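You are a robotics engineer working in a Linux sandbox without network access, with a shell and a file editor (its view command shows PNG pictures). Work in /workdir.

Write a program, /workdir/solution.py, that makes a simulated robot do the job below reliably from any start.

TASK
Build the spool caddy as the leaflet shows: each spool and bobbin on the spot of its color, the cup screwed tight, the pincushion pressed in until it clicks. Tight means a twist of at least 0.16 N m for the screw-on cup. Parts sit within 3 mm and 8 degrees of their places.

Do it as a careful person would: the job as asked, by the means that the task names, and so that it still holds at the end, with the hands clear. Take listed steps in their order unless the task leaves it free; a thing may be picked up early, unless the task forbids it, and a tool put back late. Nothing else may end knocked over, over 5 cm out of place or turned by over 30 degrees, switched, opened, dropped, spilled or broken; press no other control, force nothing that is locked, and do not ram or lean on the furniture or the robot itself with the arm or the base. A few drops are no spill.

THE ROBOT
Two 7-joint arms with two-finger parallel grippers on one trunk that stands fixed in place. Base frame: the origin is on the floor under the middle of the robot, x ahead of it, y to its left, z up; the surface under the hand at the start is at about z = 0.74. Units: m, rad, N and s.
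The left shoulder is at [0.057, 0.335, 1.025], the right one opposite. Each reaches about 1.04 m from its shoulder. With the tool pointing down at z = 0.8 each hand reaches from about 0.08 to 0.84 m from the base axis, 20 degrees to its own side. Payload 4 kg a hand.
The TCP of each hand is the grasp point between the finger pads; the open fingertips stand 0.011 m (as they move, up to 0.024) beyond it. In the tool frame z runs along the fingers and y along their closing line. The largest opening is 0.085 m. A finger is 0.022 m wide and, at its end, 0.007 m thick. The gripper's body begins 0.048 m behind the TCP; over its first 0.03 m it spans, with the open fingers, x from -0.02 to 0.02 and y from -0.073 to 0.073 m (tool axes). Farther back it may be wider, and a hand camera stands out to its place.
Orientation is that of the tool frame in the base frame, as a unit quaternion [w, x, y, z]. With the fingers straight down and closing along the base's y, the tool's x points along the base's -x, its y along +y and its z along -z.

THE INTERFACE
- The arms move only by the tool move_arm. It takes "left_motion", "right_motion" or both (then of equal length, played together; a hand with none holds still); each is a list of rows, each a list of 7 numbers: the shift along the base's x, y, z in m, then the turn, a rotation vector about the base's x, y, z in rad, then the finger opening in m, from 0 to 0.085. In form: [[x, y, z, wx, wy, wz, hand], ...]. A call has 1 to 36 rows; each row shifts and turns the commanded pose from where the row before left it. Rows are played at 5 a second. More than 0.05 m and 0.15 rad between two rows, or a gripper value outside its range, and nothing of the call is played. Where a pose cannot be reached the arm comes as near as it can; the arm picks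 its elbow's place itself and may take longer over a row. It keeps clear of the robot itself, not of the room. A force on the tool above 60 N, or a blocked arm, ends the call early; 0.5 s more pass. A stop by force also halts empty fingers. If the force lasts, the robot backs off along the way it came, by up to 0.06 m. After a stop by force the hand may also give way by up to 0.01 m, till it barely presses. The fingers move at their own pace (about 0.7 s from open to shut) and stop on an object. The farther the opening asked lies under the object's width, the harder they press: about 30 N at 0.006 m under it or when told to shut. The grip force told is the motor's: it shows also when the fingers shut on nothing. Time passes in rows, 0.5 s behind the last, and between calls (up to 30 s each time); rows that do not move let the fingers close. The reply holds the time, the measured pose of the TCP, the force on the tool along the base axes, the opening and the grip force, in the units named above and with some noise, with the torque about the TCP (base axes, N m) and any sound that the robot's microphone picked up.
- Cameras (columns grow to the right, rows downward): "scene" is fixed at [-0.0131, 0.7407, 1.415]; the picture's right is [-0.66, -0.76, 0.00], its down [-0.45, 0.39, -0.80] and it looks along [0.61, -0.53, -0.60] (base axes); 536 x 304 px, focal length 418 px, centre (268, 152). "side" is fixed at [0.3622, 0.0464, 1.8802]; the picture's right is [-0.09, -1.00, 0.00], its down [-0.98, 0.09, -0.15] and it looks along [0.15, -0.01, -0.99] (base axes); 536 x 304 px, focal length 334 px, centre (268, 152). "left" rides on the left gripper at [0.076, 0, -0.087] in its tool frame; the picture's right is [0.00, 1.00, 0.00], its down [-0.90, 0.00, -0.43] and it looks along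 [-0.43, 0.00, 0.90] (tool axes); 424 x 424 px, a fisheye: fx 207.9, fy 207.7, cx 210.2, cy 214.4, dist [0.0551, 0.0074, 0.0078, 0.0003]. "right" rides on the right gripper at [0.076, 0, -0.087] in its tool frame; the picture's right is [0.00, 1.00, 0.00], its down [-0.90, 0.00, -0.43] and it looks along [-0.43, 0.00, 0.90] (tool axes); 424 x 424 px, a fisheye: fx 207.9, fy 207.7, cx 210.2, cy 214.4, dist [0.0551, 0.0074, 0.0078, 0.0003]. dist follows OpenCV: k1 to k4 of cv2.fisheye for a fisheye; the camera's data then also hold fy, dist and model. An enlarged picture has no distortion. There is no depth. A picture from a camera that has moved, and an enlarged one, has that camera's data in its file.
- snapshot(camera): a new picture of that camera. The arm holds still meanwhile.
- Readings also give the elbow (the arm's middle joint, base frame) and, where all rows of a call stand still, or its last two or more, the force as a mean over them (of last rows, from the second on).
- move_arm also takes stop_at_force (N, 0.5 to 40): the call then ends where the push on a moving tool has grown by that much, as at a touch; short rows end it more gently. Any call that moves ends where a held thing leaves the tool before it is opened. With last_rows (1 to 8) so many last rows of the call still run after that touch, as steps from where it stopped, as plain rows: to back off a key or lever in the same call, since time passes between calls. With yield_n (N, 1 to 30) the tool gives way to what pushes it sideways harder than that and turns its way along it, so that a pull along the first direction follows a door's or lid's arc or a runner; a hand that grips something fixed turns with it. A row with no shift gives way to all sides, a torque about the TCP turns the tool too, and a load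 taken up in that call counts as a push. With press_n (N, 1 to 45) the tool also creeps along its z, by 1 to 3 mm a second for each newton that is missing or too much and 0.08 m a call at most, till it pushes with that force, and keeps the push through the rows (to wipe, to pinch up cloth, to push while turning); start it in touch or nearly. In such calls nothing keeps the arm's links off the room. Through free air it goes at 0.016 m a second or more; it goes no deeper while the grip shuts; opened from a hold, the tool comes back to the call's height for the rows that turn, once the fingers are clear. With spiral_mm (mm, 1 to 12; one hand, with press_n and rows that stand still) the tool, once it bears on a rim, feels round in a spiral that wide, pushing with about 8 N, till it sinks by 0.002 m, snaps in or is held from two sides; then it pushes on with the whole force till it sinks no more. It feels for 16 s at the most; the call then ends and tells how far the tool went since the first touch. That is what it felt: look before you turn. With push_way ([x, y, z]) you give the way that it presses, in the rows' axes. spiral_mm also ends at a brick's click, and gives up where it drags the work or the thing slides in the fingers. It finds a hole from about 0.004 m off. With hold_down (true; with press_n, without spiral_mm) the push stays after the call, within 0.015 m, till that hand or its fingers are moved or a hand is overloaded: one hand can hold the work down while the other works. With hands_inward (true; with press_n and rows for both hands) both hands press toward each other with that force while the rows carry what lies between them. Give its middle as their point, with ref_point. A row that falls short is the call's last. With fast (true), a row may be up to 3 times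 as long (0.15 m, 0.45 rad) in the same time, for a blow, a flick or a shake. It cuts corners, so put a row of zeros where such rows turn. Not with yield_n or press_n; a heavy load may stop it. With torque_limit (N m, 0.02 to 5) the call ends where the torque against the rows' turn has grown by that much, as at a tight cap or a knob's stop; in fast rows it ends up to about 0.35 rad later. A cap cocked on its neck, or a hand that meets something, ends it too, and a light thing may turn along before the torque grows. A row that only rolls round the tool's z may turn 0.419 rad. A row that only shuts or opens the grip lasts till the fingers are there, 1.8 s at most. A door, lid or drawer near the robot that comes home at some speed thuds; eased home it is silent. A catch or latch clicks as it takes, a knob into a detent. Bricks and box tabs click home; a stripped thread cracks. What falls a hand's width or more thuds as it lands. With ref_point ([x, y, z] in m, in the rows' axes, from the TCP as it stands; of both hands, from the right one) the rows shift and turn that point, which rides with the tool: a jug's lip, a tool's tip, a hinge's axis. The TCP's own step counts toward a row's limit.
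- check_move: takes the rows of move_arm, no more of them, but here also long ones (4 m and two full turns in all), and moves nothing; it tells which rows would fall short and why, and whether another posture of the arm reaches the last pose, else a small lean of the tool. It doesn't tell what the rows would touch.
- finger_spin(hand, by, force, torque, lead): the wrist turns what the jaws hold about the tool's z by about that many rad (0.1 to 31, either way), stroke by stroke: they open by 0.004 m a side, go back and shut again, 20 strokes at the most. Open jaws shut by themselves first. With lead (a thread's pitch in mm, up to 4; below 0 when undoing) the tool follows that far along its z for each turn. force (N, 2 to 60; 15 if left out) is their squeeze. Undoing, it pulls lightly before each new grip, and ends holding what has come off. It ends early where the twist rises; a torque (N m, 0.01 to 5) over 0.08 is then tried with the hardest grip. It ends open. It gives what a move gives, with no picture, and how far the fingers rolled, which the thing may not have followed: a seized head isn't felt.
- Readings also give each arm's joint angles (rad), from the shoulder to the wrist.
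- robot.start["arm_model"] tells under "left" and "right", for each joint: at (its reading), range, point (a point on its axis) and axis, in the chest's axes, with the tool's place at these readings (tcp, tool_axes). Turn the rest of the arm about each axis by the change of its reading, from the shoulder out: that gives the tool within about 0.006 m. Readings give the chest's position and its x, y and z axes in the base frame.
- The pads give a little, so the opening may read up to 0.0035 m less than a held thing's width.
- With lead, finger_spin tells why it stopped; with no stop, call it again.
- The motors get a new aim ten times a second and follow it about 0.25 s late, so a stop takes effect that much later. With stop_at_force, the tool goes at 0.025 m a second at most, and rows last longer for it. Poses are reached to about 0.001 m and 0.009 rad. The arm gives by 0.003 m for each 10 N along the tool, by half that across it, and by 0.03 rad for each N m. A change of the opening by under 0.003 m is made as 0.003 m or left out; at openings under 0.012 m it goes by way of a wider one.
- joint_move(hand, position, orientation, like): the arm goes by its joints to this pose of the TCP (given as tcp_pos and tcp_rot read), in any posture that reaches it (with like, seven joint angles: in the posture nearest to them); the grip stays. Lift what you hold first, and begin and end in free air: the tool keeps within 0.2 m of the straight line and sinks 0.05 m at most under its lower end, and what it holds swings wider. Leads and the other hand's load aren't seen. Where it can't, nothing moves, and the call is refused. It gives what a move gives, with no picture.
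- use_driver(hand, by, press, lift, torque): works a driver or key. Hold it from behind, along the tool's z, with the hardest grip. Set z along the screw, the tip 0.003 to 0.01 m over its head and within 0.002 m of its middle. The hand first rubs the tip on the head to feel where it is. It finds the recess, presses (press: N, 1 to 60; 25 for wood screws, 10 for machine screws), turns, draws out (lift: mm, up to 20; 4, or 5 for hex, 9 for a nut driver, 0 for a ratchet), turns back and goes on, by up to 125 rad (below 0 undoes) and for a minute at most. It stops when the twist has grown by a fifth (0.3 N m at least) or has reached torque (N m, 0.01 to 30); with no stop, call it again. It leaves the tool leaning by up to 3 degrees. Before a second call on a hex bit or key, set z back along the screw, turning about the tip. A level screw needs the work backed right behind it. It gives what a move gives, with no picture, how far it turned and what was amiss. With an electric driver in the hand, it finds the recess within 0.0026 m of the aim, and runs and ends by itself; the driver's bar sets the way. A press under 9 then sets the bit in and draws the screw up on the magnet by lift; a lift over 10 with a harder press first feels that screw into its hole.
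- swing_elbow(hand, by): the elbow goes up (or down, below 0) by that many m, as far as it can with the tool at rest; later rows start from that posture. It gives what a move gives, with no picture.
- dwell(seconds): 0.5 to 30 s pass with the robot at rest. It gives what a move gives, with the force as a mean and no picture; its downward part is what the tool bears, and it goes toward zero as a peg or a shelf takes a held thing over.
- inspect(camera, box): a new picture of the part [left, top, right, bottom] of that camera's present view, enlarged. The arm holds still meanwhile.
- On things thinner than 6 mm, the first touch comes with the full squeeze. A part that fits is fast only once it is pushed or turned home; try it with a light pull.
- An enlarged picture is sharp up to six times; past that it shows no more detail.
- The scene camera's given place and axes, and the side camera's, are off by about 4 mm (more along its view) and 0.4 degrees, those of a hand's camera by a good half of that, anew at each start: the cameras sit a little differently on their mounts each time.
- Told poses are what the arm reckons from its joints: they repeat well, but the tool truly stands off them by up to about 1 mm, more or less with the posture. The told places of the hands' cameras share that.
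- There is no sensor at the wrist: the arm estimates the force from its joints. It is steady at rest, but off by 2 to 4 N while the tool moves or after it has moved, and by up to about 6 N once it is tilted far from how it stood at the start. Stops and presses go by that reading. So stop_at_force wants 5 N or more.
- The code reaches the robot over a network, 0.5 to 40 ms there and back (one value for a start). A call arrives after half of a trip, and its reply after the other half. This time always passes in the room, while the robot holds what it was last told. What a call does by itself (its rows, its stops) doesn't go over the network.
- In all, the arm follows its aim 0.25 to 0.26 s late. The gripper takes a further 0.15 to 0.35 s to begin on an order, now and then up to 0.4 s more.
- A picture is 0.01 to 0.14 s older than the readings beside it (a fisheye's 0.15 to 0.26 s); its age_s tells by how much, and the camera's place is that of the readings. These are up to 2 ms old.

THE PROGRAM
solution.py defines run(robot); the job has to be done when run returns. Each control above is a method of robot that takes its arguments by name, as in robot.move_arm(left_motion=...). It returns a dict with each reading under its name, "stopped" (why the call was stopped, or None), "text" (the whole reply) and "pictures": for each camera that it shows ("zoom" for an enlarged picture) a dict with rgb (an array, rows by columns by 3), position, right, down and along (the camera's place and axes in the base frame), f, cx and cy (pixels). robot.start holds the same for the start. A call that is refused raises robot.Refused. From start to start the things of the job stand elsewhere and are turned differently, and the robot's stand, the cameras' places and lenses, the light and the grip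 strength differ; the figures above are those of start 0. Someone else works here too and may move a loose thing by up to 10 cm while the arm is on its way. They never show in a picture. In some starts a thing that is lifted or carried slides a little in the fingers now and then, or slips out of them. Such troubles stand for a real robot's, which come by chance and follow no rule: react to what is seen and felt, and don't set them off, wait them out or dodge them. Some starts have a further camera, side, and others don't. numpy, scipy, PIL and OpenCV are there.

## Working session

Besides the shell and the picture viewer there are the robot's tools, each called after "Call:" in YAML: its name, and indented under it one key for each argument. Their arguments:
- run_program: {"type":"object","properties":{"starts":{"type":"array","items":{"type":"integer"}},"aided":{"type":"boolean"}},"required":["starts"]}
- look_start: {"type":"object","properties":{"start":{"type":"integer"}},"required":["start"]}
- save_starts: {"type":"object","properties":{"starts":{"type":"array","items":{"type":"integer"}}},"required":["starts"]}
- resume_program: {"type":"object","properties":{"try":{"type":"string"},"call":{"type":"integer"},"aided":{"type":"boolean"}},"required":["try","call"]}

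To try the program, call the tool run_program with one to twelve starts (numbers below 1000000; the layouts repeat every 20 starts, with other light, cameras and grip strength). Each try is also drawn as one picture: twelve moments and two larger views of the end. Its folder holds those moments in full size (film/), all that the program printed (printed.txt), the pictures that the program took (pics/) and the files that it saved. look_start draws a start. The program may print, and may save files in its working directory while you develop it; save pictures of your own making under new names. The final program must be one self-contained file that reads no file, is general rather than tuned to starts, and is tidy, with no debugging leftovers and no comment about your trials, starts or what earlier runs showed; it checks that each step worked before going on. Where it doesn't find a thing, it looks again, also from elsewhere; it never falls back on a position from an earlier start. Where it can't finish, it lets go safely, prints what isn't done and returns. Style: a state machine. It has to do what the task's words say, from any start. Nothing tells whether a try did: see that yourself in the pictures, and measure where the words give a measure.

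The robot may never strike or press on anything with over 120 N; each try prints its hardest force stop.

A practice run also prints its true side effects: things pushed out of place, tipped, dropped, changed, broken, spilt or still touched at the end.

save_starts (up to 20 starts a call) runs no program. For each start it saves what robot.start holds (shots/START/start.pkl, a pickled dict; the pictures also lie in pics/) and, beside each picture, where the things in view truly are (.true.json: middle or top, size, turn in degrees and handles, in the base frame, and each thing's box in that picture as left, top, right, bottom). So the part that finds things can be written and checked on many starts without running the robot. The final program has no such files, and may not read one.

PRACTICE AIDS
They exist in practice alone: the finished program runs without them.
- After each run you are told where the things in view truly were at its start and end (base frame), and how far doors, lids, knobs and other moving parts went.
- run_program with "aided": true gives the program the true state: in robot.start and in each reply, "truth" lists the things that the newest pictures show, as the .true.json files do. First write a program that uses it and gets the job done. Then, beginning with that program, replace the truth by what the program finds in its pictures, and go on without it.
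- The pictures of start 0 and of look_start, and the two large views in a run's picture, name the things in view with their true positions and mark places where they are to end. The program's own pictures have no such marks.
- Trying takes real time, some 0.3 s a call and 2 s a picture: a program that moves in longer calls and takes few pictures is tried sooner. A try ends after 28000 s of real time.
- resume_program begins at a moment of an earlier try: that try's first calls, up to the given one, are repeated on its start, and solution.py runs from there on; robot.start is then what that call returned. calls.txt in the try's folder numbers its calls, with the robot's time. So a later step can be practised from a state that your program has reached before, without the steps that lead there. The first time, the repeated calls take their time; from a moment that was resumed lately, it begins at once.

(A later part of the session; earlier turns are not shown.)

Call:
run_program:
  starts: [1000,1001,1002,1003,1004,1005,1006,1007,1008,1009]

```text
start 1000: the program ran to its end; ended at 850 s after 454 calls; force stops 0; side effects: none; picture: runs/031_start1000/film.png
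truly, at the start (base frame, m): caddy base middle [0.653, 0.1, 0.815], turned -90.0 degrees; spool pin middle [0.605, 0.382, 0.778], turned -90.0 degrees; quilting spool middle [0.669, 0.328, 0.762], turned 28.0 degrees; plastic bobbin middle [0.719, -0.047, 0.746], turned 178.0 degrees; spool pin middle [0.605, 0.346, 0.778], turned -90.0 degrees; quilting spool middle [0.68, 0.231, 0.762], turned 114.0 degrees; plastic bobbin middle [0.461, -0.193, 0.746], turned -154.0 degrees; spool pin middle [0.605, 0.31, 0.778], turned -90.0 degrees; quilting spool middle [0.46, 0.314, 0.762], turned -101.0 degrees; plastic bobbin middle [0.776, -0.05, 0.746], turned -43.0 degrees; spool pin middle [0.605, 0.274, 0.778], turned -90.0 degrees; quilting spool middle [0.771, 0.243, 0.762], turned -37.0 degrees; plastic bobbin middle [0.646, -0.3, 0.746], turned 106.0 degrees; spool pin middle [0.605, 0.238, 0.778], turned -90.0 degrees; quilting spool middle [0.557, 0.448, 0.762], turned -149.0 degrees; plastic bobbin middle [0.808, -0.177, 0.746], turned 178.0 degrees
truly, at the end (base frame, m): caddy base middle [0.653, 0.1, 0.815], turned -95.0 degrees; spool pin middle [0.705, 0.055, 0.78], turned -1.0 degrees; quilting spool middle [0.584, 0.106, 0.784], turned 2.0 degrees; plastic bobbin middle [0.624, 0.082, 0.859], turned 153.0 degrees; quilting spool middle [0.626, 0.037, 0.784], turned 111.0 degrees; plastic bobbin middle [0.662, 0.067, 0.859], turned -113.0 degrees; spool pin middle [0.626, 0.037, 0.78], turned -79.0 degrees; quilting spool middle [0.706, 0.055, 0.784], turned 5.0 degrees; plastic bobbin middle [0.688, 0.098, 0.859], turned -7.0 degrees; quilting spool middle [0.712, 0.136, 0.784], turned -132.0 degrees; plastic bobbin middle [0.666, 0.132, 0.859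], turned 96.0 degrees; spool pin middle [0.637, 0.167, 0.78], turned -41.0 degrees; quilting spool middle [0.637, 0.167, 0.784], turned 174.0 degrees; plastic bobbin middle [0.627, 0.122, 0.859], turned -167.0 degrees; turned column middle [0.653, 0.1, 0.804], turned -27.0 degrees; bobbin deck middle [0.653, 0.1, 0.862], turned -94.0 degrees
grip (purple spool): the fingers did not close on the purple spool
The caddy is built.

start 1001: the program ran to its end; ended at 852 s after 446 calls; force stops 0; side effects: none; picture: runs/031_start1001/film.png
truly, at the start (base frame, m): caddy base middle [0.671, 0.14, 0.815], turned -91.0 degrees; spool pin middle [0.683, 0.44, 0.778], turned -70.0 degrees; quilting spool middle [0.823, 0.476, 0.762], turned 156.0 degrees; plastic bobbin middle [0.624, -0.229, 0.746], turned 157.0 degrees; spool pin middle [0.695, 0.406, 0.778], turned -70.0 degrees; quilting spool middle [0.542, 0.534, 0.762], turned -37.0 degrees; plastic bobbin middle [0.517, 0.041, 0.746], turned -4.0 degrees; spool pin middle [0.708, 0.372, 0.778], turned -70.0 degrees; quilting spool middle [0.892, 0.433, 0.762], turned 105.0 degrees; plastic bobbin middle [0.528, -0.255, 0.746], turned -178.0 degrees; spool pin middle [0.72, 0.339, 0.778], turned -70.0 degrees; quilting spool middle [0.544, 0.418, 0.762], turned -107.0 degrees; plastic bobbin middle [0.678, -0.17, 0.746], turned 123.0 degrees; spool pin middle [0.733, 0.305, 0.778], turned -70.0 degrees; quilting spool middle [0.6, 0.268, 0.762], turned 73.0 degrees; plastic bobbin middle [0.486, -0.105, 0.746], turned -173.0 degrees
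truly, at the end (base frame, m): caddy base middle [0.672, 0.14, 0.815], turned -92.0 degrees; spool pin middle [0.726, 0.097, 0.78], turned -46.0 degrees; quilting spool middle [0.603, 0.141, 0.784], turned -177.0 degrees; plastic bobbin middle [0.643, 0.121, 0.859], turned 88.0 degrees; quilting spool middle [0.648, 0.074, 0.784], turned -49.0 degrees; plastic bobbin middle [0.681, 0.106, 0.859], turned 67.0 degrees; quilting spool middle [0.726, 0.096, 0.784], turned 163.0 degrees; plastic bobbin middle [0.707, 0.137, 0.859], turned -118.0 degrees; spool pin middle [0.652, 0.206, 0.78], turned -67.0 degrees; quilting spool middle [0.728, 0.178, 0.784], turned -19.0 degrees; plastic bobbin middle [0.685, 0.171, 0.859], turned 78.0 degrees; quilting spool middle [0.652, 0.205, 0.784], turned 65.0 degrees; plastic bobbin middle [0.646, 0.162, 0.859], turned -166.0 degrees; turned column middle [0.672, 0.14, 0.804], turned -163.0 degrees; bobbin deck middle [0.672, 0.139, 0.862], turned -94.0 degrees; screw-on cup middle [0.672, 0.14, 0.892], turned 20.0 degrees
The caddy is built.

start 1002: the program ran to its end; ended at 946 s after 513 calls; force stops 0; side effects: none; picture: runs/031_start1002/film.png
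truly, at the start (base frame, m): caddy base middle [0.625, -0.043, 0.815], turned -94.0 degrees; spool pin middle [0.559, 0.307, 0.778], turned -90.0 degrees; quilting spool middle [0.485, 0.311, 0.762], turned 129.0 degrees; plastic bobbin middle [0.688, -0.427, 0.746], turned 38.0 degrees; spool pin middle [0.559, 0.271, 0.778], turned -90.0 degrees; quilting spool middle [0.676, 0.343, 0.762], turned -99.0 degrees; plastic bobbin middle [0.469, 0.061, 0.746], turned 66.0 degrees; spool pin middle [0.559, 0.235, 0.778], turned -90.0 degrees; quilting spool middle [0.531, 0.467, 0.762], turned -29.0 degrees; plastic bobbin middle [0.721, -0.375, 0.746], turned -45.0 degrees; spool pin middle [0.56, 0.199, 0.778], turned -90.0 degrees; quilting spool middle [0.672, 0.209, 0.762], turned -56.0 degrees; plastic bobbin middle [0.459, -0.058, 0.746], turned -25.0 degrees; spool pin middle [0.56, 0.163, 0.778], turned -90.0 degrees; quilting spool middle [0.404, 0.112, 0.762], turned 89.0 degrees; plastic bobbin middle [0.442, -0.151, 0.746], turned 22.0 degrees
truly, at the end (base frame, m): caddy base middle [0.626, -0.042, 0.815], turned -95.0 degrees; quilting spool middle [0.557, -0.036, 0.784], turned 111.0 degrees; plastic bobbin middle [0.597, -0.062, 0.859], turned 78.0 degrees; spool pin middle [0.685, -0.007, 0.78], turned 179.0 degrees; quilting spool middle [0.599, -0.105, 0.784], turned -85.0 degrees; plastic bobbin middle [0.636, -0.075, 0.859], turned 131.0 degrees; quilting spool middle [0.678, -0.087, 0.784], turned 51.0 degrees; plastic bobbin middle [0.66, -0.043, 0.859], turned -84.0 degrees; spool pin middle [0.61, 0.025, 0.78], turned -53.0 degrees; quilting spool middle [0.685, -0.006, 0.784], turned 14.0 degrees; plastic bobbin middle [0.637,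 -0.009, 0.859], turned -157.0 degrees; spool pin middle [0.557, -0.036, 0.78], turned -66.0 degrees; quilting spool middle [0.611, 0.024, 0.784], turned 88.0 degrees; plastic bobbin middle [0.598, -0.022, 0.859], turned 34.0 degrees; turned column middle [0.625, -0.042, 0.804], turned 135.0 degrees; bobbin deck middle [0.626, -0.042, 0.862], turned -92.0 degrees
insert (pin): the left arm stopped in row 7 (left hand): the held thing left the tool
check (pin): the pin does not show where it was expected
The caddy is built.

start 1003: the program ran to its end; ended at 856 s after 452 calls; force stops 0; side effects: none; picture: runs/031_start1003/film.png
truly, at the start (base frame, m): caddy base middle [0.619, 0.026, 0.815], turned -100.0 degrees; spool pin middle [0.562, 0.36, 0.778], turned -83.0 degrees; quilting spool middle [0.556, 0.417, 0.762], turned -41.0 degrees; plastic bobbin middle [0.36, -0.036, 0.746], turned 89.0 degrees; spool pin middle [0.566, 0.324, 0.778], turned -83.0 degrees; quilting spool middle [0.676, 0.358, 0.762], turned 172.0 degrees; plastic bobbin middle [0.586, -0.108, 0.746], turned -102.0 degrees; spool pin middle [0.57, 0.288, 0.778], turned -83.0 degrees; quilting spool middle [0.393, 0.061, 0.762], turned -117.0 degrees; plastic bobbin middle [0.668, -0.397, 0.746], turned 135.0 degrees; spool pin middle [0.574, 0.253, 0.778], turned -83.0 degrees; quilting spool middle [0.741, 0.349, 0.762], turned -138.0 degrees; plastic bobbin middle [0.737, -0.327, 0.746], turned -46.0 degrees; spool pin middle [0.578, 0.217, 0.778], turned -83.0 degrees; quilting spool middle [0.389, 0.303, 0.762], turned -95.0 degrees; plastic bobbin middle [0.474, -0.216, 0.746], turned -142.0 degrees
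truly, at the end (base frame, m): caddy base middle [0.62, 0.029, 0.815], turned -105.0 degrees; spool pin middle [0.663, -0.025, 0.78], turned -3.0 degrees; quilting spool middle [0.553, 0.046, 0.784], turned -49.0 degrees; plastic bobbin middle [0.588, 0.017, 0.859], turned 153.0 degrees; spool pin middle [0.684, 0.053, 0.78], turned -9.0 degrees; quilting spool middle [0.583, -0.03, 0.784], turned 168.0 degrees; plastic bobbin middle [0.622, -0.006, 0.859], turned -129.0 degrees; spool pin middle [0.583, -0.03, 0.78], turned -83.0 degrees; quilting spool middle [0.663, -0.025, 0.784], turned -55.0 degrees; plastic bobbin middle [0.653, 0.02, 0.859], turned 52.0 degrees; spool pin middle [0.553, 0.046, 0.78], turned -62.0 degrees; quilting spool middle [0.684, 0.054, 0.784], turned -167.0 degrees; plastic bobbin middle [0.639, 0.058, 0.859], turned -39.0 degrees; spool pin middle [0.616, 0.097, 0.78], turned -48.0 degrees; quilting spool middle [0.616, 0.097, 0.784], turned -36.0 degrees; plastic bobbin middle [0.599, 0.056, 0.859], turned -140.0 degrees
The caddy is built.

start 1004: the program ran to its end; ended at 851 s after 462 calls; force stops 0; side effects: none; picture: runs/031_start1004/film.png
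truly, at the start (base frame, m): caddy base middle [0.683, 0.141, 0.815], turned 92.0 degrees; spool pin middle [0.54, 0.362, 0.778], turned -112.0 degrees; quilting spool middle [0.639, 0.353, 0.762], turned 41.0 degrees; plastic bobbin middle [0.662, -0.231, 0.746], turned 175.0 degrees; spool pin middle [0.527, 0.328, 0.778], turned -112.0 degrees; quilting spool middle [0.696, 0.456, 0.762], turned -2.0 degrees; plastic bobbin middle [0.757, -0.056, 0.746], turned 57.0 degrees; spool pin middle [0.513, 0.295, 0.778], turned -112.0 degrees; quilting spool middle [0.51, 0.522, 0.762], turned 111.0 degrees; plastic bobbin middle [0.5, 0.104, 0.746], turned -54.0 degrees; spool pin middle [0.499, 0.262, 0.778], turned -112.0 degrees; quilting spool middle [0.724, 0.523, 0.762], turned 93.0 degrees; plastic bobbin middle [0.581, -0.227, 0.746], turned -135.0 degrees; spool pin middle [0.485, 0.229, 0.778], turned -112.0 degrees; quilting spool middle [0.734, 0.32, 0.762], turned -28.0 degrees; plastic bobbin middle [0.438, 0.064, 0.746], turned 4.0 degrees
truly, at the end (base frame, m): caddy base middle [0.684, 0.141, 0.815], turned 92.0 degrees; spool pin middle [0.753, 0.144, 0.78], turned -52.0 degrees; quilting spool middle [0.753, 0.144, 0.784], turned -58.0 degrees; plastic bobbin middle [0.711, 0.163, 0.859], turned -128.0 degrees; spool pin middle [0.708, 0.077, 0.78], turned -22.0 degrees; quilting spool middle [0.703, 0.208, 0.784], turned 1.0 degrees; plastic bobbin middle [0.672, 0.174, 0.859], turned 32.0 degrees; quilting spool middle [0.627, 0.18, 0.784], turned 111.0 degrees; plastic bobbin middle [0.649, 0.139, 0.859], turned -14.0 degrees; spool pin middle [0.63, 0.098, 0.78], turned -144.0 degrees; quilting spool middle [0.63, 0.098, 0.784], turned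 141.0 degrees; plastic bobbin middle [0.676, 0.107, 0.859], turned 178.0 degrees; quilting spool middle [0.708, 0.077, 0.784], turned -32.0 degrees; plastic bobbin middle [0.713, 0.123, 0.859], turned -97.0 degrees; turned column middle [0.685, 0.141, 0.804], turned 44.0 degrees; bobbin deck middle [0.684, 0.141, 0.862], turned 93.0 degrees
grip (red spool): the fingers did not close on the red spool
The caddy is built.

start 1005: the program ran to its end; ended at 899 s after 483 calls; force stops 0; side effects: none; picture: runs/031_start1005/film.png
truly, at the start (base frame, m): caddy base middle [0.627, -0.02, 0.815], turned -92.0 degrees; spool pin middle [0.555, 0.332, 0.778], turned -90.0 degrees; quilting spool middle [0.65, 0.199, 0.762], turned 114.0 degrees; plastic bobbin middle [0.739, -0.252, 0.746], turned 27.0 degrees; spool pin middle [0.555, 0.296, 0.778], turned -90.0 degrees; quilting spool middle [0.635, 0.365, 0.762], turned -176.0 degrees; plastic bobbin middle [0.556, 0.123, 0.746], turned 161.0 degrees; spool pin middle [0.555, 0.26, 0.778], turned -90.0 degrees; quilting spool middle [0.494, 0.218, 0.762], turned -52.0 degrees; plastic bobbin middle [0.655, -0.326, 0.746], turned -128.0 degrees; spool pin middle [0.555, 0.224, 0.778], turned -90.0 degrees; quilting spool middle [0.725, 0.276, 0.762], turned -166.0 degrees; plastic bobbin middle [0.451, -0.174, 0.746], turned -47.0 degrees; spool pin middle [0.555, 0.188, 0.778], turned -90.0 degrees; quilting spool middle [0.416, 0.035, 0.762], turned -137.0 degrees; plastic bobbin middle [0.587, -0.46, 0.746], turned 68.0 degrees
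truly, at the end (base frame, m): caddy base middle [0.628, -0.019, 0.815], turned -94.0 degrees; quilting spool middle [0.559, -0.014, 0.784], turned 107.0 degrees; plastic bobbin middle [0.598, -0.037, 0.859], turned 46.0 degrees; quilting spool middle [0.602, -0.083, 0.784], turned -139.0 degrees; plastic bobbin middle [0.635, -0.053, 0.859], turned -168.0 degrees; spool pin middle [0.602, -0.083, 0.78], turned -44.0 degrees; quilting spool middle [0.681, -0.063, 0.784], turned -62.0 degrees; plastic bobbin middle [0.662, -0.022, 0.859], turned 133.0 degrees; spool pin middle [0.612, 0.048, 0.78], turned -55.0 degrees; quilting spool middle [0.687, 0.018, 0.784], turned -180.0 degrees; plastic bobbin middle [0.642, 0.013, 0.859], turned -63.0 degrees; spool pin middle [0.559, -0.014, 0.78], turned -58.0 degrees; quilting spool middle [0.612, 0.048, 0.784], turned -143.0 degrees; plastic bobbin middle [0.602, 0.004, 0.859], turned -139.0 degrees; turned column middle [0.628, -0.019, 0.804], turned -42.0 degrees; bobbin deck middle [0.628, -0.019, 0.862], turned -96.0 degrees
grip (purple spool): the fingers did not close on the purple spool
grip (pincushion): the left arm stopped in row 6 (left hand): the held thing left the tool
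The caddy is built.

start 1006: the program ran to its end; ended at 883 s after 469 calls; force stops 0; side effects: none; picture: runs/031_start1006/film.png
truly, at the start (base frame, m): caddy base middle [0.609, -0.098, 0.815], turned -91.0 degrees; spool pin middle [0.571, 0.269, 0.778], turned -112.0 degrees; quilting spool middle [0.702, 0.345, 0.762], turned 46.0 degrees; plastic bobbin middle [0.494, -0.325, 0.746], turned 76.0 degrees; spool pin middle [0.558, 0.236, 0.778], turned -112.0 degrees; quilting spool middle [0.708, 0.15, 0.762], turned 172.0 degrees; plastic bobbin middle [0.426, -0.061, 0.746], turned 120.0 degrees; spool pin middle [0.545, 0.202, 0.778], turned -112.0 degrees; quilting spool middle [0.777, 0.182, 0.762], turned -2.0 degrees; plastic bobbin middle [0.774, -0.513, 0.746], turned -9.0 degrees; spool pin middle [0.531, 0.169, 0.778], turned -112.0 degrees; quilting spool middle [0.526, 0.056, 0.762], turned -118.0 degrees; plastic bobbin middle [0.502, -0.226, 0.746], turned -97.0 degrees; spool pin middle [0.518, 0.135, 0.778], turned -112.0 degrees; quilting spool middle [0.662, 0.071, 0.762], turned -45.0 degrees; plastic bobbin middle [0.592, -0.52, 0.746], turned 44.0 degrees
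truly, at the end (base frame, m): caddy base middle [0.608, -0.096, 0.815], turned -102.0 degrees; spool pin middle [0.672, -0.068, 0.78], turned -27.0 degrees; quilting spool middle [0.54, -0.082, 0.784], turned 27.0 degrees; plastic bobbin middle [0.577, -0.111, 0.859], turned 87.0 degrees; quilting spool middle [0.574, -0.157, 0.784], turned 170.0 degrees; plastic bobbin middle [0.612, -0.13, 0.859], turned 97.0 degrees; quilting spool middle [0.655, -0.148, 0.784], turned -30.0 degrees; plastic bobbin middle [0.643, -0.103, 0.859], turned -4.0 degrees; quilting spool middle [0.672, -0.067, 0.784], turned -135.0 degrees; plastic bobbin middle [0.625, -0.066, 0.859], turned -54.0 degrees; spool pin middle [0.601, -0.028, 0.78], turned -123.0 degrees; quilting spool middle [0.6, -0.028, 0.784], turned -57.0 degrees; plastic bobbin middle [0.584, -0.071, 0.859], turned 27.0 degrees; turned column middle [0.609, -0.096, 0.804], turned -108.0 degrees; bobbin deck middle [0.608, -0.096, 0.862], turned -101.0 degrees; screw-on cup middle [0.608, -0.096, 0.892], turned -107.0 degrees
grip (red bobbin): the fingers did not close on the red bobbin
The caddy is built.

start 1007: the program ran to its end; ended at 117 s after 56 calls; force stops 0; side effects: none; picture: runs/031_start1007/film.png
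truly, at the start (base frame, m): caddy base middle [0.713, 0.08, 0.815], turned -95.0 degrees; quilting spool middle [0.73, 0.493, 0.762], turned -33.0 degrees; plastic bobbin middle [0.596, -0.381, 0.746], turned 141.0 degrees; quilting spool middle [0.665, 0.498, 0.762], turned 152.0 degrees; plastic bobbin middle [0.909, -0.284, 0.746], turned -37.0 degrees; quilting spool middle [0.577, 0.0, 0.762], turned 124.0 degrees; plastic bobbin middle [0.598, -0.249, 0.746], turned -11.0 degrees; quilting spool middle [0.869, 0.437, 0.762], turned 147.0 degrees; plastic bobbin middle [0.473, -0.028, 0.746], turned 86.0 degrees; spool pin middle [0.668, 0.304, 0.778], turned -126.0 degrees; quilting spool middle [0.513, 0.459, 0.762], turned -19.0 degrees; plastic bobbin middle [0.54, -0.299, 0.746], turned -111.0 degrees; turned column middle [0.509, -0.185, 0.783], turned 9.0 degrees; bobbin deck middle [0.752, -0.109, 0.755], turned 11.0 degrees; screw-on cup middle [0.758, -0.313, 0.754], turned -128.0 degrees; caddy pincushion middle [0.767, 0.228, 0.759], turned 84.0 degrees
truly, at the end (base frame, m): caddy base middle [0.713, 0.08, 0.815], turned -95.0 degrees; quilting spool middle [0.73, 0.493, 0.762], turned -33.0 degrees; plastic bobbin middle [0.596, -0.381, 0.746], turned 141.0 degrees; quilting spool middle [0.665, 0.498, 0.762], turned 152.0 degrees; plastic bobbin middle [0.909, -0.284, 0.746], turned -37.0 degrees; quilting spool middle [0.577, 0.0, 0.762], turned 124.0 degrees; plastic bobbin middle [0.598, -0.249, 0.746], turned -11.0 degrees; quilting spool middle [0.869, 0.437, 0.762], turned 147.0 degrees; plastic bobbin middle [0.473, -0.028, 0.746], turned 86.0 degrees; quilting spool middle [0.513, 0.459, 0.762], turned -19.0 degrees; plastic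 bobbin middle [0.54, -0.299, 0.746], turned -111.0 degrees; turned column middle [0.509, -0.185, 0.783], turned 9.0 degrees; bobbin deck middle [0.752, -0.109, 0.755], turned 11.0 degrees; screw-on cup middle [0.758, -0.313, 0.754], turned -128.0 degrees; caddy pincushion middle [0.767, 0.228, 0.759], turned 84.0 degrees; pin block middle [0.71, 0.362, 0.751], turned -126.0 degrees
calibrate (table): the left arm fell short of its pose
calibrate (table): the left arm fell short of its pose
calibrate (table): the left arm fell short of its pose
Not done: pin, pin, pin, pin, pin, red spool, yellow spool, green spool, blue spool, purple spool, column, deck, red bobbin, yellow bobbin, green bobbin, blue bobbin, purple bobbin, cup, pincushion

start 1008: the program ran to its end; ended at 861 s after 500 calls; force stops 0; side effects: cad cup on the floor; picture: runs/031_start1008/film.png
truly, at the start (base frame, m): caddy base middle [0.597, 0.005, 0.815], turned -80.0 degrees; spool pin middle [0.665, 0.378, 0.778], turned -95.0 degrees; quilting spool middle [0.956, 0.377, 0.762], turned 128.0 degrees; plastic bobbin middle [0.646, -0.235, 0.746], turned 44.0 degrees; spool pin middle [0.662, 0.342, 0.778], turned -95.0 degrees; quilting spool middle [0.82, 0.32, 0.762], turned 165.0 degrees; plastic bobbin middle [0.536, -0.25, 0.746], turned -174.0 degrees; spool pin middle [0.659, 0.306, 0.778], turned -95.0 degrees; quilting spool middle [0.756, 0.101, 0.762], turned 32.0 degrees; plastic bobbin middle [0.769, -0.419, 0.746], turned 1.0 degrees; spool pin middle [0.656, 0.27, 0.778], turned -95.0 degrees; quilting spool middle [0.654, 0.177, 0.762], turned -120.0 degrees; plastic bobbin middle [0.62, -0.135, 0.746], turned -159.0 degrees; spool pin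 middle [0.653, 0.235, 0.778], turned -95.0 degrees; quilting spool middle [0.724, 0.364, 0.762], turned 95.0 degrees; plastic bobbin middle [0.604, -0.322, 0.746], turned -12.0 degrees
truly, at the end (base frame, m): caddy base middle [0.598, 0.005, 0.815], turned -80.0 degrees; spool pin middle [0.659, -0.025, 0.78], turned -87.0 degrees; quilting spool middle [0.531, -0.007, 0.784], turned 148.0 degrees; plastic bobbin middle [0.572, -0.018, 0.859], turned 38.0 degrees; spool pin middle [0.588, -0.064, 0.78], turned -59.0 degrees; quilting spool middle [0.587, -0.064, 0.784], turned -165.0 degrees; plastic bobbin middle [0.612, -0.027, 0.859], turned 150.0 degrees; quilting spool middle [0.66, -0.026, 0.784], turned 59.0 degrees; plastic bobbin middle [0.632, 0.008, 0.859], turned 13.0 degrees; spool pin middle [0.565, 0.066, 0.78], turned -65.0 degrees; quilting spool middle [0.645, 0.055, 0.784], turned -62.0 degrees; plastic bobbin middle [0.605, 0.039, 0.859], turned 161.0 degrees; spool pin middle [0.53, -0.007, 0.78], turned -62.0 degrees; quilting spool middle [0.564, 0.067, 0.784], turned 80.0 degrees; plastic bobbin middle [0.567, 0.022, 0.859], turned -17.0 degrees; turned column middle [0.598, 0.005, 0.804], turned -153.0 degrees
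grip (cup): the right arm stopped in row 6 (right hand): the held thing left the tool
check (cup): the cup does not show where it was expected
The cup is nowhere to be seen.
The cup is nowhere to be seen.
Not done: cup, pincushion

start 1009: the program ran to its end; ended at 886 s after 472 calls; force stops 0; side effects: none; picture: runs/031_start1009/film.png
truly, at the start (base frame, m): caddy base middle [0.644, -0.014, 0.815], turned -93.0 degrees; spool pin middle [0.635, 0.282, 0.778], turned -78.0 degrees; quilting spool middle [0.772, 0.223, 0.762], turned 50.0 degrees; plastic bobbin middle [0.629, -0.173, 0.746], turned -144.0 degrees; spool pin middle [0.642, 0.247, 0.778], turned -78.0 degrees; quilting spool middle [0.492, 0.164, 0.762], turned -139.0 degrees; plastic bobbin middle [0.77, -0.157, 0.746], turned -113.0 degrees; spool pin middle [0.65, 0.212, 0.778], turned -78.0 degrees; quilting spool middle [0.739, 0.462, 0.762], turned -150.0 degrees; plastic bobbin middle [0.737, -0.428, 0.746], turned -80.0 degrees; spool pin middle [0.657, 0.176, 0.778], turned -78.0 degrees; quilting spool middle [0.745, 0.306, 0.762], turned -45.0 degrees; plastic bobbin middle [0.688, -0.219, 0.746], turned 139.0 degrees; spool pin middle [0.665, 0.141, 0.778], turned -78.0 degrees; quilting spool middle [0.656, 0.43, 0.762], turned -163.0 degrees; plastic bobbin middle [0.509, 0.069, 0.746], turned 143.0 degrees
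truly, at the end (base frame, m): caddy base middle [0.644, -0.014, 0.815], turned -97.0 degrees; quilting spool middle [0.574, -0.006, 0.784], turned 74.0 degrees; plastic bobbin middle [0.614, -0.032, 0.859], turned -143.0 degrees; quilting spool middle [0.614, -0.077, 0.784], turned -144.0 degrees; plastic bobbin middle [0.652, -0.047, 0.859], turned -164.0 degrees; quilting spool middle [0.694, -0.061, 0.784], turned -126.0 degrees; plastic bobbin middle [0.678, -0.016, 0.859], turned -114.0 degrees; spool pin middle [0.631, 0.054, 0.78], turned -51.0 degrees; quilting spool middle [0.704, 0.02, 0.784], turned 6.0 degrees; plastic bobbin middle [0.656, 0.019, 0.859], turned 129.0 degrees; spool pin middle [0.575, -0.005, 0.78], turned -54.0 degrees; quilting spool middle [0.63, 0.054, 0.784], turned -167.0 degrees; plastic bobbin middle [0.617, 0.009, 0.859], turned -75.0 degrees; turned column middle [0.643, -0.014, 0.804], turned 5.0 degrees; bobbin deck middle [0.643, -0.014, 0.862], turned -94.0 degrees; screw-on cup middle [0.644, -0.014, 0.892], turned -19.0 degrees
The caddy is built.
```

```bash
cd /workdir; cut -c1-220 runs/031_start1007/calls.txt | head -60; cat src/d_hand.py
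```

```text
1 6.1 s move_arm
2 12.3 s move_arm
3 13.4 s move_arm
4 13.5 s snapshot
5 16.2 s move_arm
6 16.2 s snapshot
7 19.0 s move_arm
8 19.0 s snapshot
9 21.4 s move_arm
10 22.5 s move_arm
11 22.5 s snapshot
12 25.3 s move_arm
13 25.3 s snapshot
14 28.1 s move_arm
15 28.1 s snapshot
16 41.5 s move_arm
17 42.4 s move_arm
18 43.1 s move_arm
19 46.8 s joint_move
20 47.7 s move_arm
21 48.9 s move_arm
22 48.9 s snapshot
23 51.7 s move_arm
24 51.7 s snapshot
25 54.5 s move_arm
26 54.5 s snapshot
27 56.9 s move_arm
28 58.0 s move_arm
29 58.0 s snapshot
30 60.8 s move_arm
31 60.8 s snapshot
32 63.6 s move_arm
33 63.6 s snapshot
34 76.2 s move_arm
35 77.2 s move_arm
36 77.9 s move_arm
37 81.6 s joint_move
38 82.5 s move_arm
39 83.7 s move_arm
40 83.7 s snapshot
41 86.5 s move_arm
42 86.5 s snapshot
43 89.3 s move_arm
44 89.3 s snapshot
45 91.7 s move_arm
46 92.8 s move_arm
47 92.9 s snapshot
48 95.6 s move_arm
49 95.7 s snapshot
50 98.4 s move_arm
51 98.4 s snapshot
52 110.7 s move_arm
53 111.6 s move_arm
54 112.3 s move_arm
55 116.0 s joint_move
56 117.0 s move_arm
class Hand:
    """One arm with its gripper and its camera."""

    UPPER_ARM, FOREARM, SPAN, WRIST_TO_TCP = 0.4208, 0.3143, 0.718, 0.3095
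    CAMERA_AT = np.array([0.076, 0.0, -0.087])

    def __init__(self, robot, name, readings):
        self.robot, self.name, self.readings = robot, name, readings
        self.side = 1 if name == "left" else -1
        self.shoulder = np.array([0.06, 0.33 * self.side, readings["chest position"][2]])
        self.opening = 0.085
        self.load = None    # the held part in the tool frame
        self.mount = np.zeros(6)
        self.strained = False   # it is wound up at the shoulder, or did not get where it was sent
        self.lens = robot.start["pictures"][name]
        self.lens_axes = self.tool_axes().T @ camera_axes(self.lens)
        self.pose, self.axes = self.measured(), self.tool_axes()

    def read(self, what):
        return np.array(self.readings[f"{self.name}_{what}"], float)

    def tool_axes(self):
        w, x, y, z = self.read("tcp_rot")
        return Rotation.from_quat([x, y, z, w]).as_matrix()

    def measured(self):
        """The pose as read, with the heading counted along the wrist's range of turning."""
        at, axes = self.read("tcp_pos"), self.tool_axes()
        forearm = at - self.WRIST_TO_TCP * axes[:, 2] - self.read("elbow")
        rough = heading_of(forearm) - self.side * self.read("joint angles")[6]
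        heading = rough + wrap(math.atan2(axes[0, 1], -axes[1, 1]) - rough)
        return np.array([*at, heading, math.atan2(axes[2, 0], -axes[2, 2])])

    def bearing(self, place):
        return heading_of(place - self.shoulder)

    def elbow_and_wrist(self, poses):
        """Both from the shoulder, with the elbow as high as it goes."""
        wrist = poses[..., :3] - self.WRIST_TO_TCP * frames(poses)[..., 2] - self.shoulder
        span, way = np.linalg.norm(wrist, axis=-1, keepdims=True), unit(wrist)
        along = (self.UPPER_ARM ** 2 - self.FOREARM ** 2 + span ** 2) / (2 * span)
        rise = np.sqrt(np.maximum(self.UPPER_ARM ** 2 - along ** 2, 0))
        return way * along + unit(UP - way * way[..., 2:]) * rise, wrist

    def ease(self, poses):
        """Room left to the nearest joint limit or singular posture: below 0 a pose is not used."""
        axes = frames(poses)
        elbow, wrist = self.elbow_and_wrist(poses)
        span, forearm = np.linalg.norm(wrist, axis=-1), unit(wrist - elbow)
        hinge = unit(np.cross(axes[..., 2], forearm))
        bend = np.arccos(np.clip(dot(forearm, axes[..., 2]), -1, 1))
        twist = np.arccos(np.clip(dot(hinge, unit(np.cross(wrist, UP))), -1, 1))
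        roll = np.arccos(np.clip(dot(hinge, axes[..., 1]), -1, 1))
        forward, outward = (wrist + self.shoulder)[..., 0], self.side * (wrist + self.shoulder)[..., 1]
        across = np.minimum(self.side * poses[..., 1], outward) + 0.3
        past_trunk = np.maximum(forward - 0.22, outward - 0.3)
        return np.min([10 * (self.SPAN - span), 10 * (span - 0.28), 10 * across, 10 * past_trunk,
                       bend - 0.35, 1.9 - bend, 1.7 - twist, 2.6 - roll], axis=0)

    def within_reach(self, poses):
        """The poses, drawn in towards the shoulder as far as they have to be."""
        wrist = self.elbow_and_wrist(poses)[1]
        out = np.linalg.norm(wrist[..., :2], axis=-1, keepdims=True)
        excess = np.maximum(out - np.sqrt(self.SPAN ** 2 - wrist[..., 2:] ** 2), 0)
        return poses - excess / out * np.concatenate([wrist[..., :2], 0 * wrist], -1)

    def balls(self):
        balls = hand_balls(max(self.opening, float(self.read("opening"))))
        return balls if self.load is None else np.vstack([balls, load_balls(self.load)])

    def grips(self, part):
        return 0.6 * part.width < self.read("opening") < part.width + 4 * MM and self.read("grip_force") > 8

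    def holding(self):
        """The held part as it stands now."""
        return self.load.moved(self.read("tcp_pos"), self.tool_axes(), np.zeros(3))

    def call(self, control, **arguments):
        reply = getattr(self.robot, control)(**arguments)
        self.readings.update(reply, heard=self.readings["heard"] + (reply.get("heard") or ""))
        return reply

    def follow_readings(self):
        self.pose, self.axes = self.measured(), self.tool_axes()

    def move(self, *waypoints, opening=None, step=0.045, rest=1, **stops):
        """Goes through the waypoints in straight lines; returns why it was stopped, or None."""
        if opening is not None:
            self.opening = float(np.clip(opening, 0, 0.085))
        path = through([self.pose, *waypoints, *[waypoints[-1]] * rest], step, 0.14)
        path[:, :3] = path[0, :3] + (path[:, :3] - path[0, :3]).round(4)
        rows, axes = [], self.axes
        for shift, aim in zip(np.diff(path[:, :3], axis=0), frames(path[1:])):
            spin = Rotation.from_matrix(aim @ axes.T).as_rotvec()
            spin = spin.round(3) * (np.linalg.norm(spin) > 0.001)
            rows.append([*shift.round(4).tolist(), *spin.tolist(), self.opening])
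            axes = turn(spin) @ axes
        for first in range(0, len(rows), 36):
            reply = self.call("move_arm", **{f"{self.name}_motion": rows[first:first + 36]}, **stops)
            if reply["stopped"] or "press_n" in stops:
                self.follow_readings()
                return reply["stopped"]
        self.pose, self.axes = path[-1], axes
        return None

    def go(self, *waypoints, **options):
        """A move through free air, which has to arrive."""
        stopped = self.move(*waypoints, **options)
        if stopped:
            self.strained = "blocked" in stopped
            raise Trouble(f"the {self.name} arm {stopped.split(';')[0]}")
        self.strained = abs(self.read("joint angles")[0]) > 2.3
        off = self.measured() - self.pose
        if np.linalg.norm(off[:3]) > 1.3 * MM or np.linalg.norm(off[3:]) > 0.012:
            self.follow_readings()
        else:
            self.pose = self.pose + 0.3 * np.array([*off[:3], 0, 0])
        if np.linalg.norm(off[:3]) > 20 * MM or np.linalg.norm(off[3:]) > 0.1:
            self.strained = True
            raise Trouble(f"the {self.name} arm fell short of its pose")

    def raise_elbow(self):
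        missing = self.shoulder[2] + self.elbow_and_wrist(self.pose)[0][2] - self.read("elbow")[2]
        if missing > 0.02:
            self.call("swing_elbow", hand=self.name, by=float(missing))

    def posture(self):
        return {key: self.read(name).tolist()
                for key, name in (("position", "tcp_pos"), ("orientation", "tcp_rot"), ("like", "joint angles"))}

    def unwind(self, posture):
        """Goes by its joints from high over the table to a posture that it has had before."""
        self.strained = False
        self.move(at_height(self.pose, max(self.pose[2], posture["position"][2])))
        self.call("joint_move", hand=self.name, **posture)
        self.follow_readings()

    def look(self):
        return View(self.robot.snapshot(camera=self.name)["pictures"][self.name], self.mount)

    def expected_view(self):
        """The camera as it stands now, without taking a picture."""
        axes = self.tool_axes()
        right, down, along = (axes @ self.lens_axes).T
        position = self.read("tcp_pos") + axes @ self.CAMERA_AT
        return View({**self.lens, "position": position, "right": right, "down": down, "along": along},
                    self.mount)

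    def zoom(self, points):
        """An enlarged picture that holds these points."""
        pixels = self.expected_view().project(points)
        size = self.lens["rgb"].shape[0]
        half = int(np.clip(np.ptp(pixels, axis=0).max() / 2 + 8, size / 12, size / 2))
        u, v = np.clip((pixels.min(0) + pixels.max(0)) / 2, half, size - half).astype(int).tolist()
        reply = self.robot.inspect(camera=self.name, box=[u - half, v - half, u + half, v + half])
        return View(reply["pictures"]["zoom"], self.mount)
```

View /workdir/runs/031_start1008/film.png

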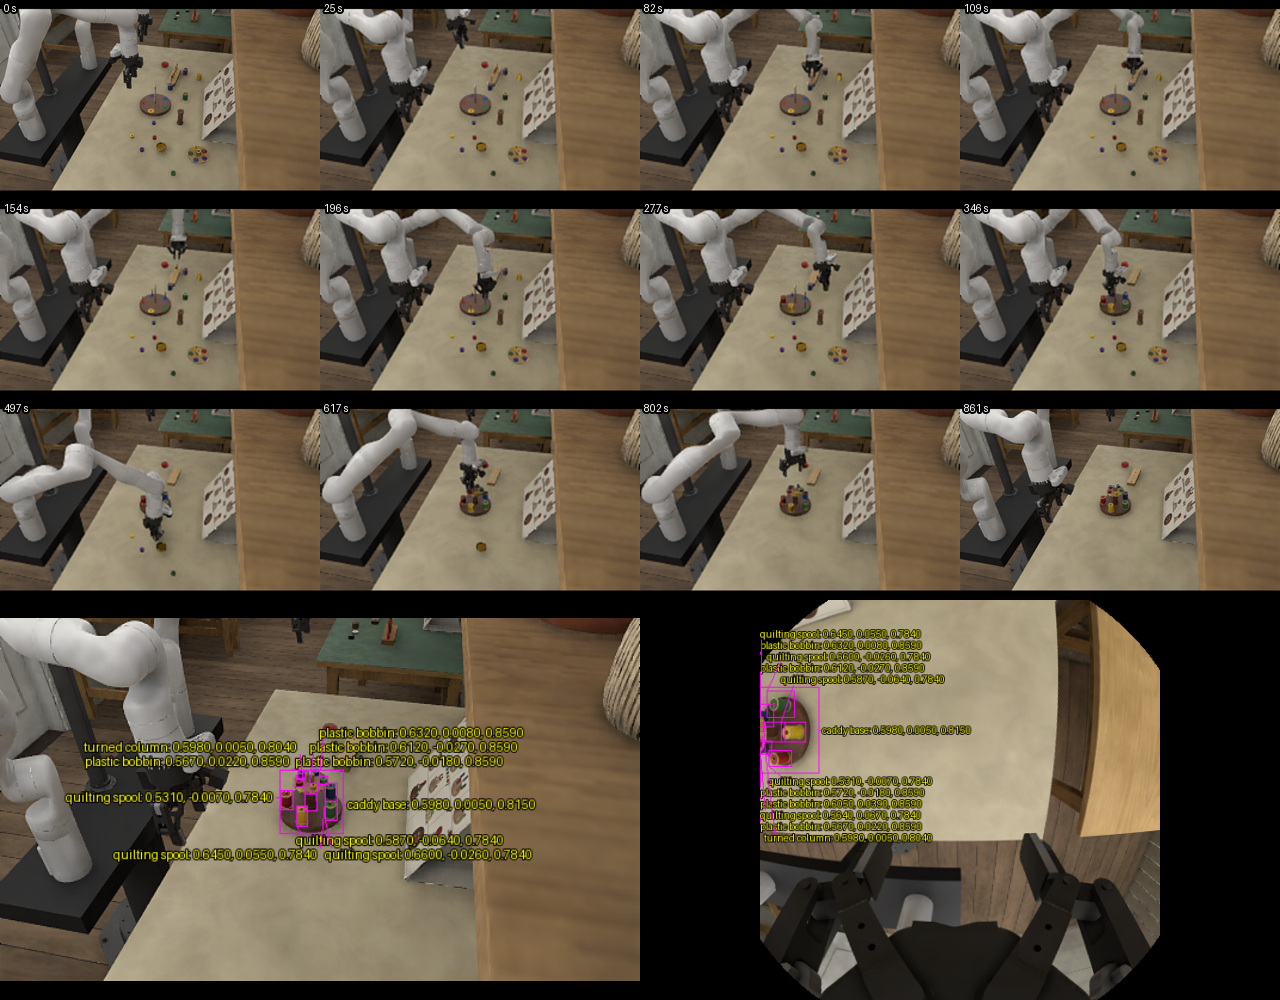

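```bash
cd /workdir && awk '$1>=375' runs/031_start1008/calls.txt | awk '{printf "%s:%s:%s ", $1,$2,substr($4,1,4)} END {print ""}'; ls runs/031_start1008/pics | tail -130 | grep png | tr '\n' ' '; cat dev/around.sh; cat dev/show.py | head -30
```

```text
375:620.0:move 376:620.0:insp 377:623.9:move 378:623.9:snap 379:623.9:insp 380:625.2:move 381:628.7:move 382:630.3:move 383:631.9:move 384:632.8:move 385:634.3:move 386:636.0:move 387:639.9:move 388:640.0:snap 389:642.9:move 390:642.9:snap 391:646.3:move 392:646.3:snap 393:649.9:move 394:649.9:insp 395:661.1:move 396:661.1:insp 397:661.2:snap 398:664.0:move 399:664.0:insp 400:668.2:move 401:672.2:move 402:672.2:insp 403:676.7:move 404:680.2:move 405:680.3:insp 406:684.3:move 407:688.9:move 408:688.9:insp 409:693.8:move 410:697.4:move 411:697.4:insp 412:701.3:move 413:701.3:snap 414:701.4:insp 415:703.0:move 416:706.5:move 417:708.1:move 418:709.9:move 419:716.0:move 420:716.0:snap 421:716.0:insp 422:716.4:insp 423:717.6:move 424:720.0:move 425:721.5:move 426:724.3:move 427:726.0:move 428:727.2:move 429:727.2:insp 430:728.2:move 431:734.8:move 432:734.8:insp 433:738.4:move 434:738.4:snap 435:741.4:move 436:741.4:snap 437:744.8:move 438:744.8:snap 439:749.7:move 440:749.7:snap 441:752.5:move 442:752.5:snap 443:755.2:move 444:755.3:snap 445:757.6:move 446:758.8:move 447:758.8:snap 448:761.5:move 449:761.5:snap 450:764.3:move 451:764.3:snap 452:768.5:move 453:768.5:snap 454:773.7:move 455:773.7:snap 456:777.8:move 457:777.8:snap 458:780.4:move 459:783.7:move 460:783.7:snap 461:788.9:move 462:788.9:snap 463:793.1:move 464:793.1:snap 465:798.1:move 466:798.2:insp 467:801.8:move 468:801.8:snap 469:804.7:move 470:804.7:snap 471:808.1:move 472:808.1:snap 473:813.0:move 474:813.1:snap 475:815.8:move 476:815.8:snap 477:818.6:move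 478:818.6:snap 479:821.0:move 480:822.7:swin 481:823.9:move 482:823.9:snap 483:826.6:move 484:826.6:snap 485:829.4:move 486:829.4:snap 487:833.6:move 488:833.6:snap 489:838.8:move 490:838.8:snap 491:842.9:move 492:843.0:snap 493:845.5:move 494:848.8:move 495:848.8:snap 496:854.0:move 497:854.0:snap 498:858.2:move 499:858.2:snap 500:861.2:move 
375_zoom.png 382_zoom.png 384_right.png 385_zoom.png 391_right.png 392_zoom.png 393_zoom.png 401_zoom.png 403_right.png 404_zoom.png 410_right.png 411_zoom.png 412_zoom.png 420_zoom.png 422_right.png 423_zoom.png 432_right.png 434_right.png 436_right.png 439_zoom.png 441_zoom.png 442_right.png 444_zoom.png 447_zoom.png 450_zoom.png 454_zoom.png 457_zoom.png 459_right.png 460_zoom.png 466_right.png 467_zoom.png 468_zoom.png 476_zoom.png 479_zoom.png 481_right.png 483_right.png 485_right.png 487_right.png 489_right.png 491_right.png 494_left.png 497_left.png 499_left.png 501_left.png 503_left.png 505_left.png 508_right.png 510_right.png 512_right.png 514_zoom.png 517_right.png 519_right.png 521_right.png 523_right.png 525_right.png 527_right.png 531_left.png 533_left.png 535_left.png 537_left.png 539_left.png 541_left.png 545_right.png 547_right.png 549_right.png #!/bin/sh
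# around.sh run pattern before after [nth]
n=$(grep -n "$2" /workdir/runs/$1/log.txt | sed -n "${5:-1}p" | cut -d: -f1); sed -n "$((n-$3)),$((n+$4))p" /workdir/runs/$1/log.txt | if [ -n "$MOVES" ]; then cat; else grep -v "move_arm"; fi | sed -E "s/ q\[[^]]*\]//; s/\{'camera': //; s/, 'box.*//; s/move_arm //; s/stopped in row ([0-9]+) \([a-z]+ hand\): /STOP\1 /; s/the force on the tool changed.*/force/; s/; the commanded pose is now.*//; s/stop_at_force/saf/" | cut -c1-170
# show.py run call call ... : pictures with their best overlays
import sys; sys.path.insert(0,'/workdir/dev')
from ov import *
run=sys.argv[1]; L=pickle.load(open(f'/workdir/runs/{run}/log.pkl','rb')); M=meas(run); ims=[]
for c in map(int,sys.argv[2:]):
    ms=[m for m in M if m['call']==c]
    if ms:
        m=max(ms,key=lambda m:m['quality']); ims.append(draw(m['view'],[thing(m['found'])],f"#{c} {m['state']} {m['guess'][0]} q{m['quality']:.2f}",480))
    else:
        p=next(iter(L[c][2]['pictures'].values())); im=cv2.resize(cv2.imdecode(p['png'],cv2.IMREAD_UNCHANGED),(480,480)); cv2.putText(im,f'#{c}',(4,16),0,0.5,(255,255,0),1); ims.append(im)
sheet(ims,'/workdir/tmp/a.png',min(4,len(ims)))
```

```bash
cd /workdir && python3 - <<'E'
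import cv2,numpy as np
n="423_zoom 432_right 436_right 439_zoom 441_zoom 444_zoom 447_zoom 450_zoom 454_zoom 457_zoom 459_right 460_zoom 466_right 467_zoom 468_zoom 476_zoom 479_zoom 481_right 483_right 485_right".split()
ims=[]
for a in n:
    im=cv2.resize(cv2.imread(f'runs/031_start1008/pics/{a}.png'),(300,300),interpolation=cv2.INTER_AREA); cv2.putText(im,a,(4,16),0,0.5,(0,255,255),1); ims.append(im)
cv2.imwrite('tmp/a.png',np.vstack([np.hstack(ims[i:i+5]) for i in range(0,20,5)]))
E
```

```text
(no output)
```

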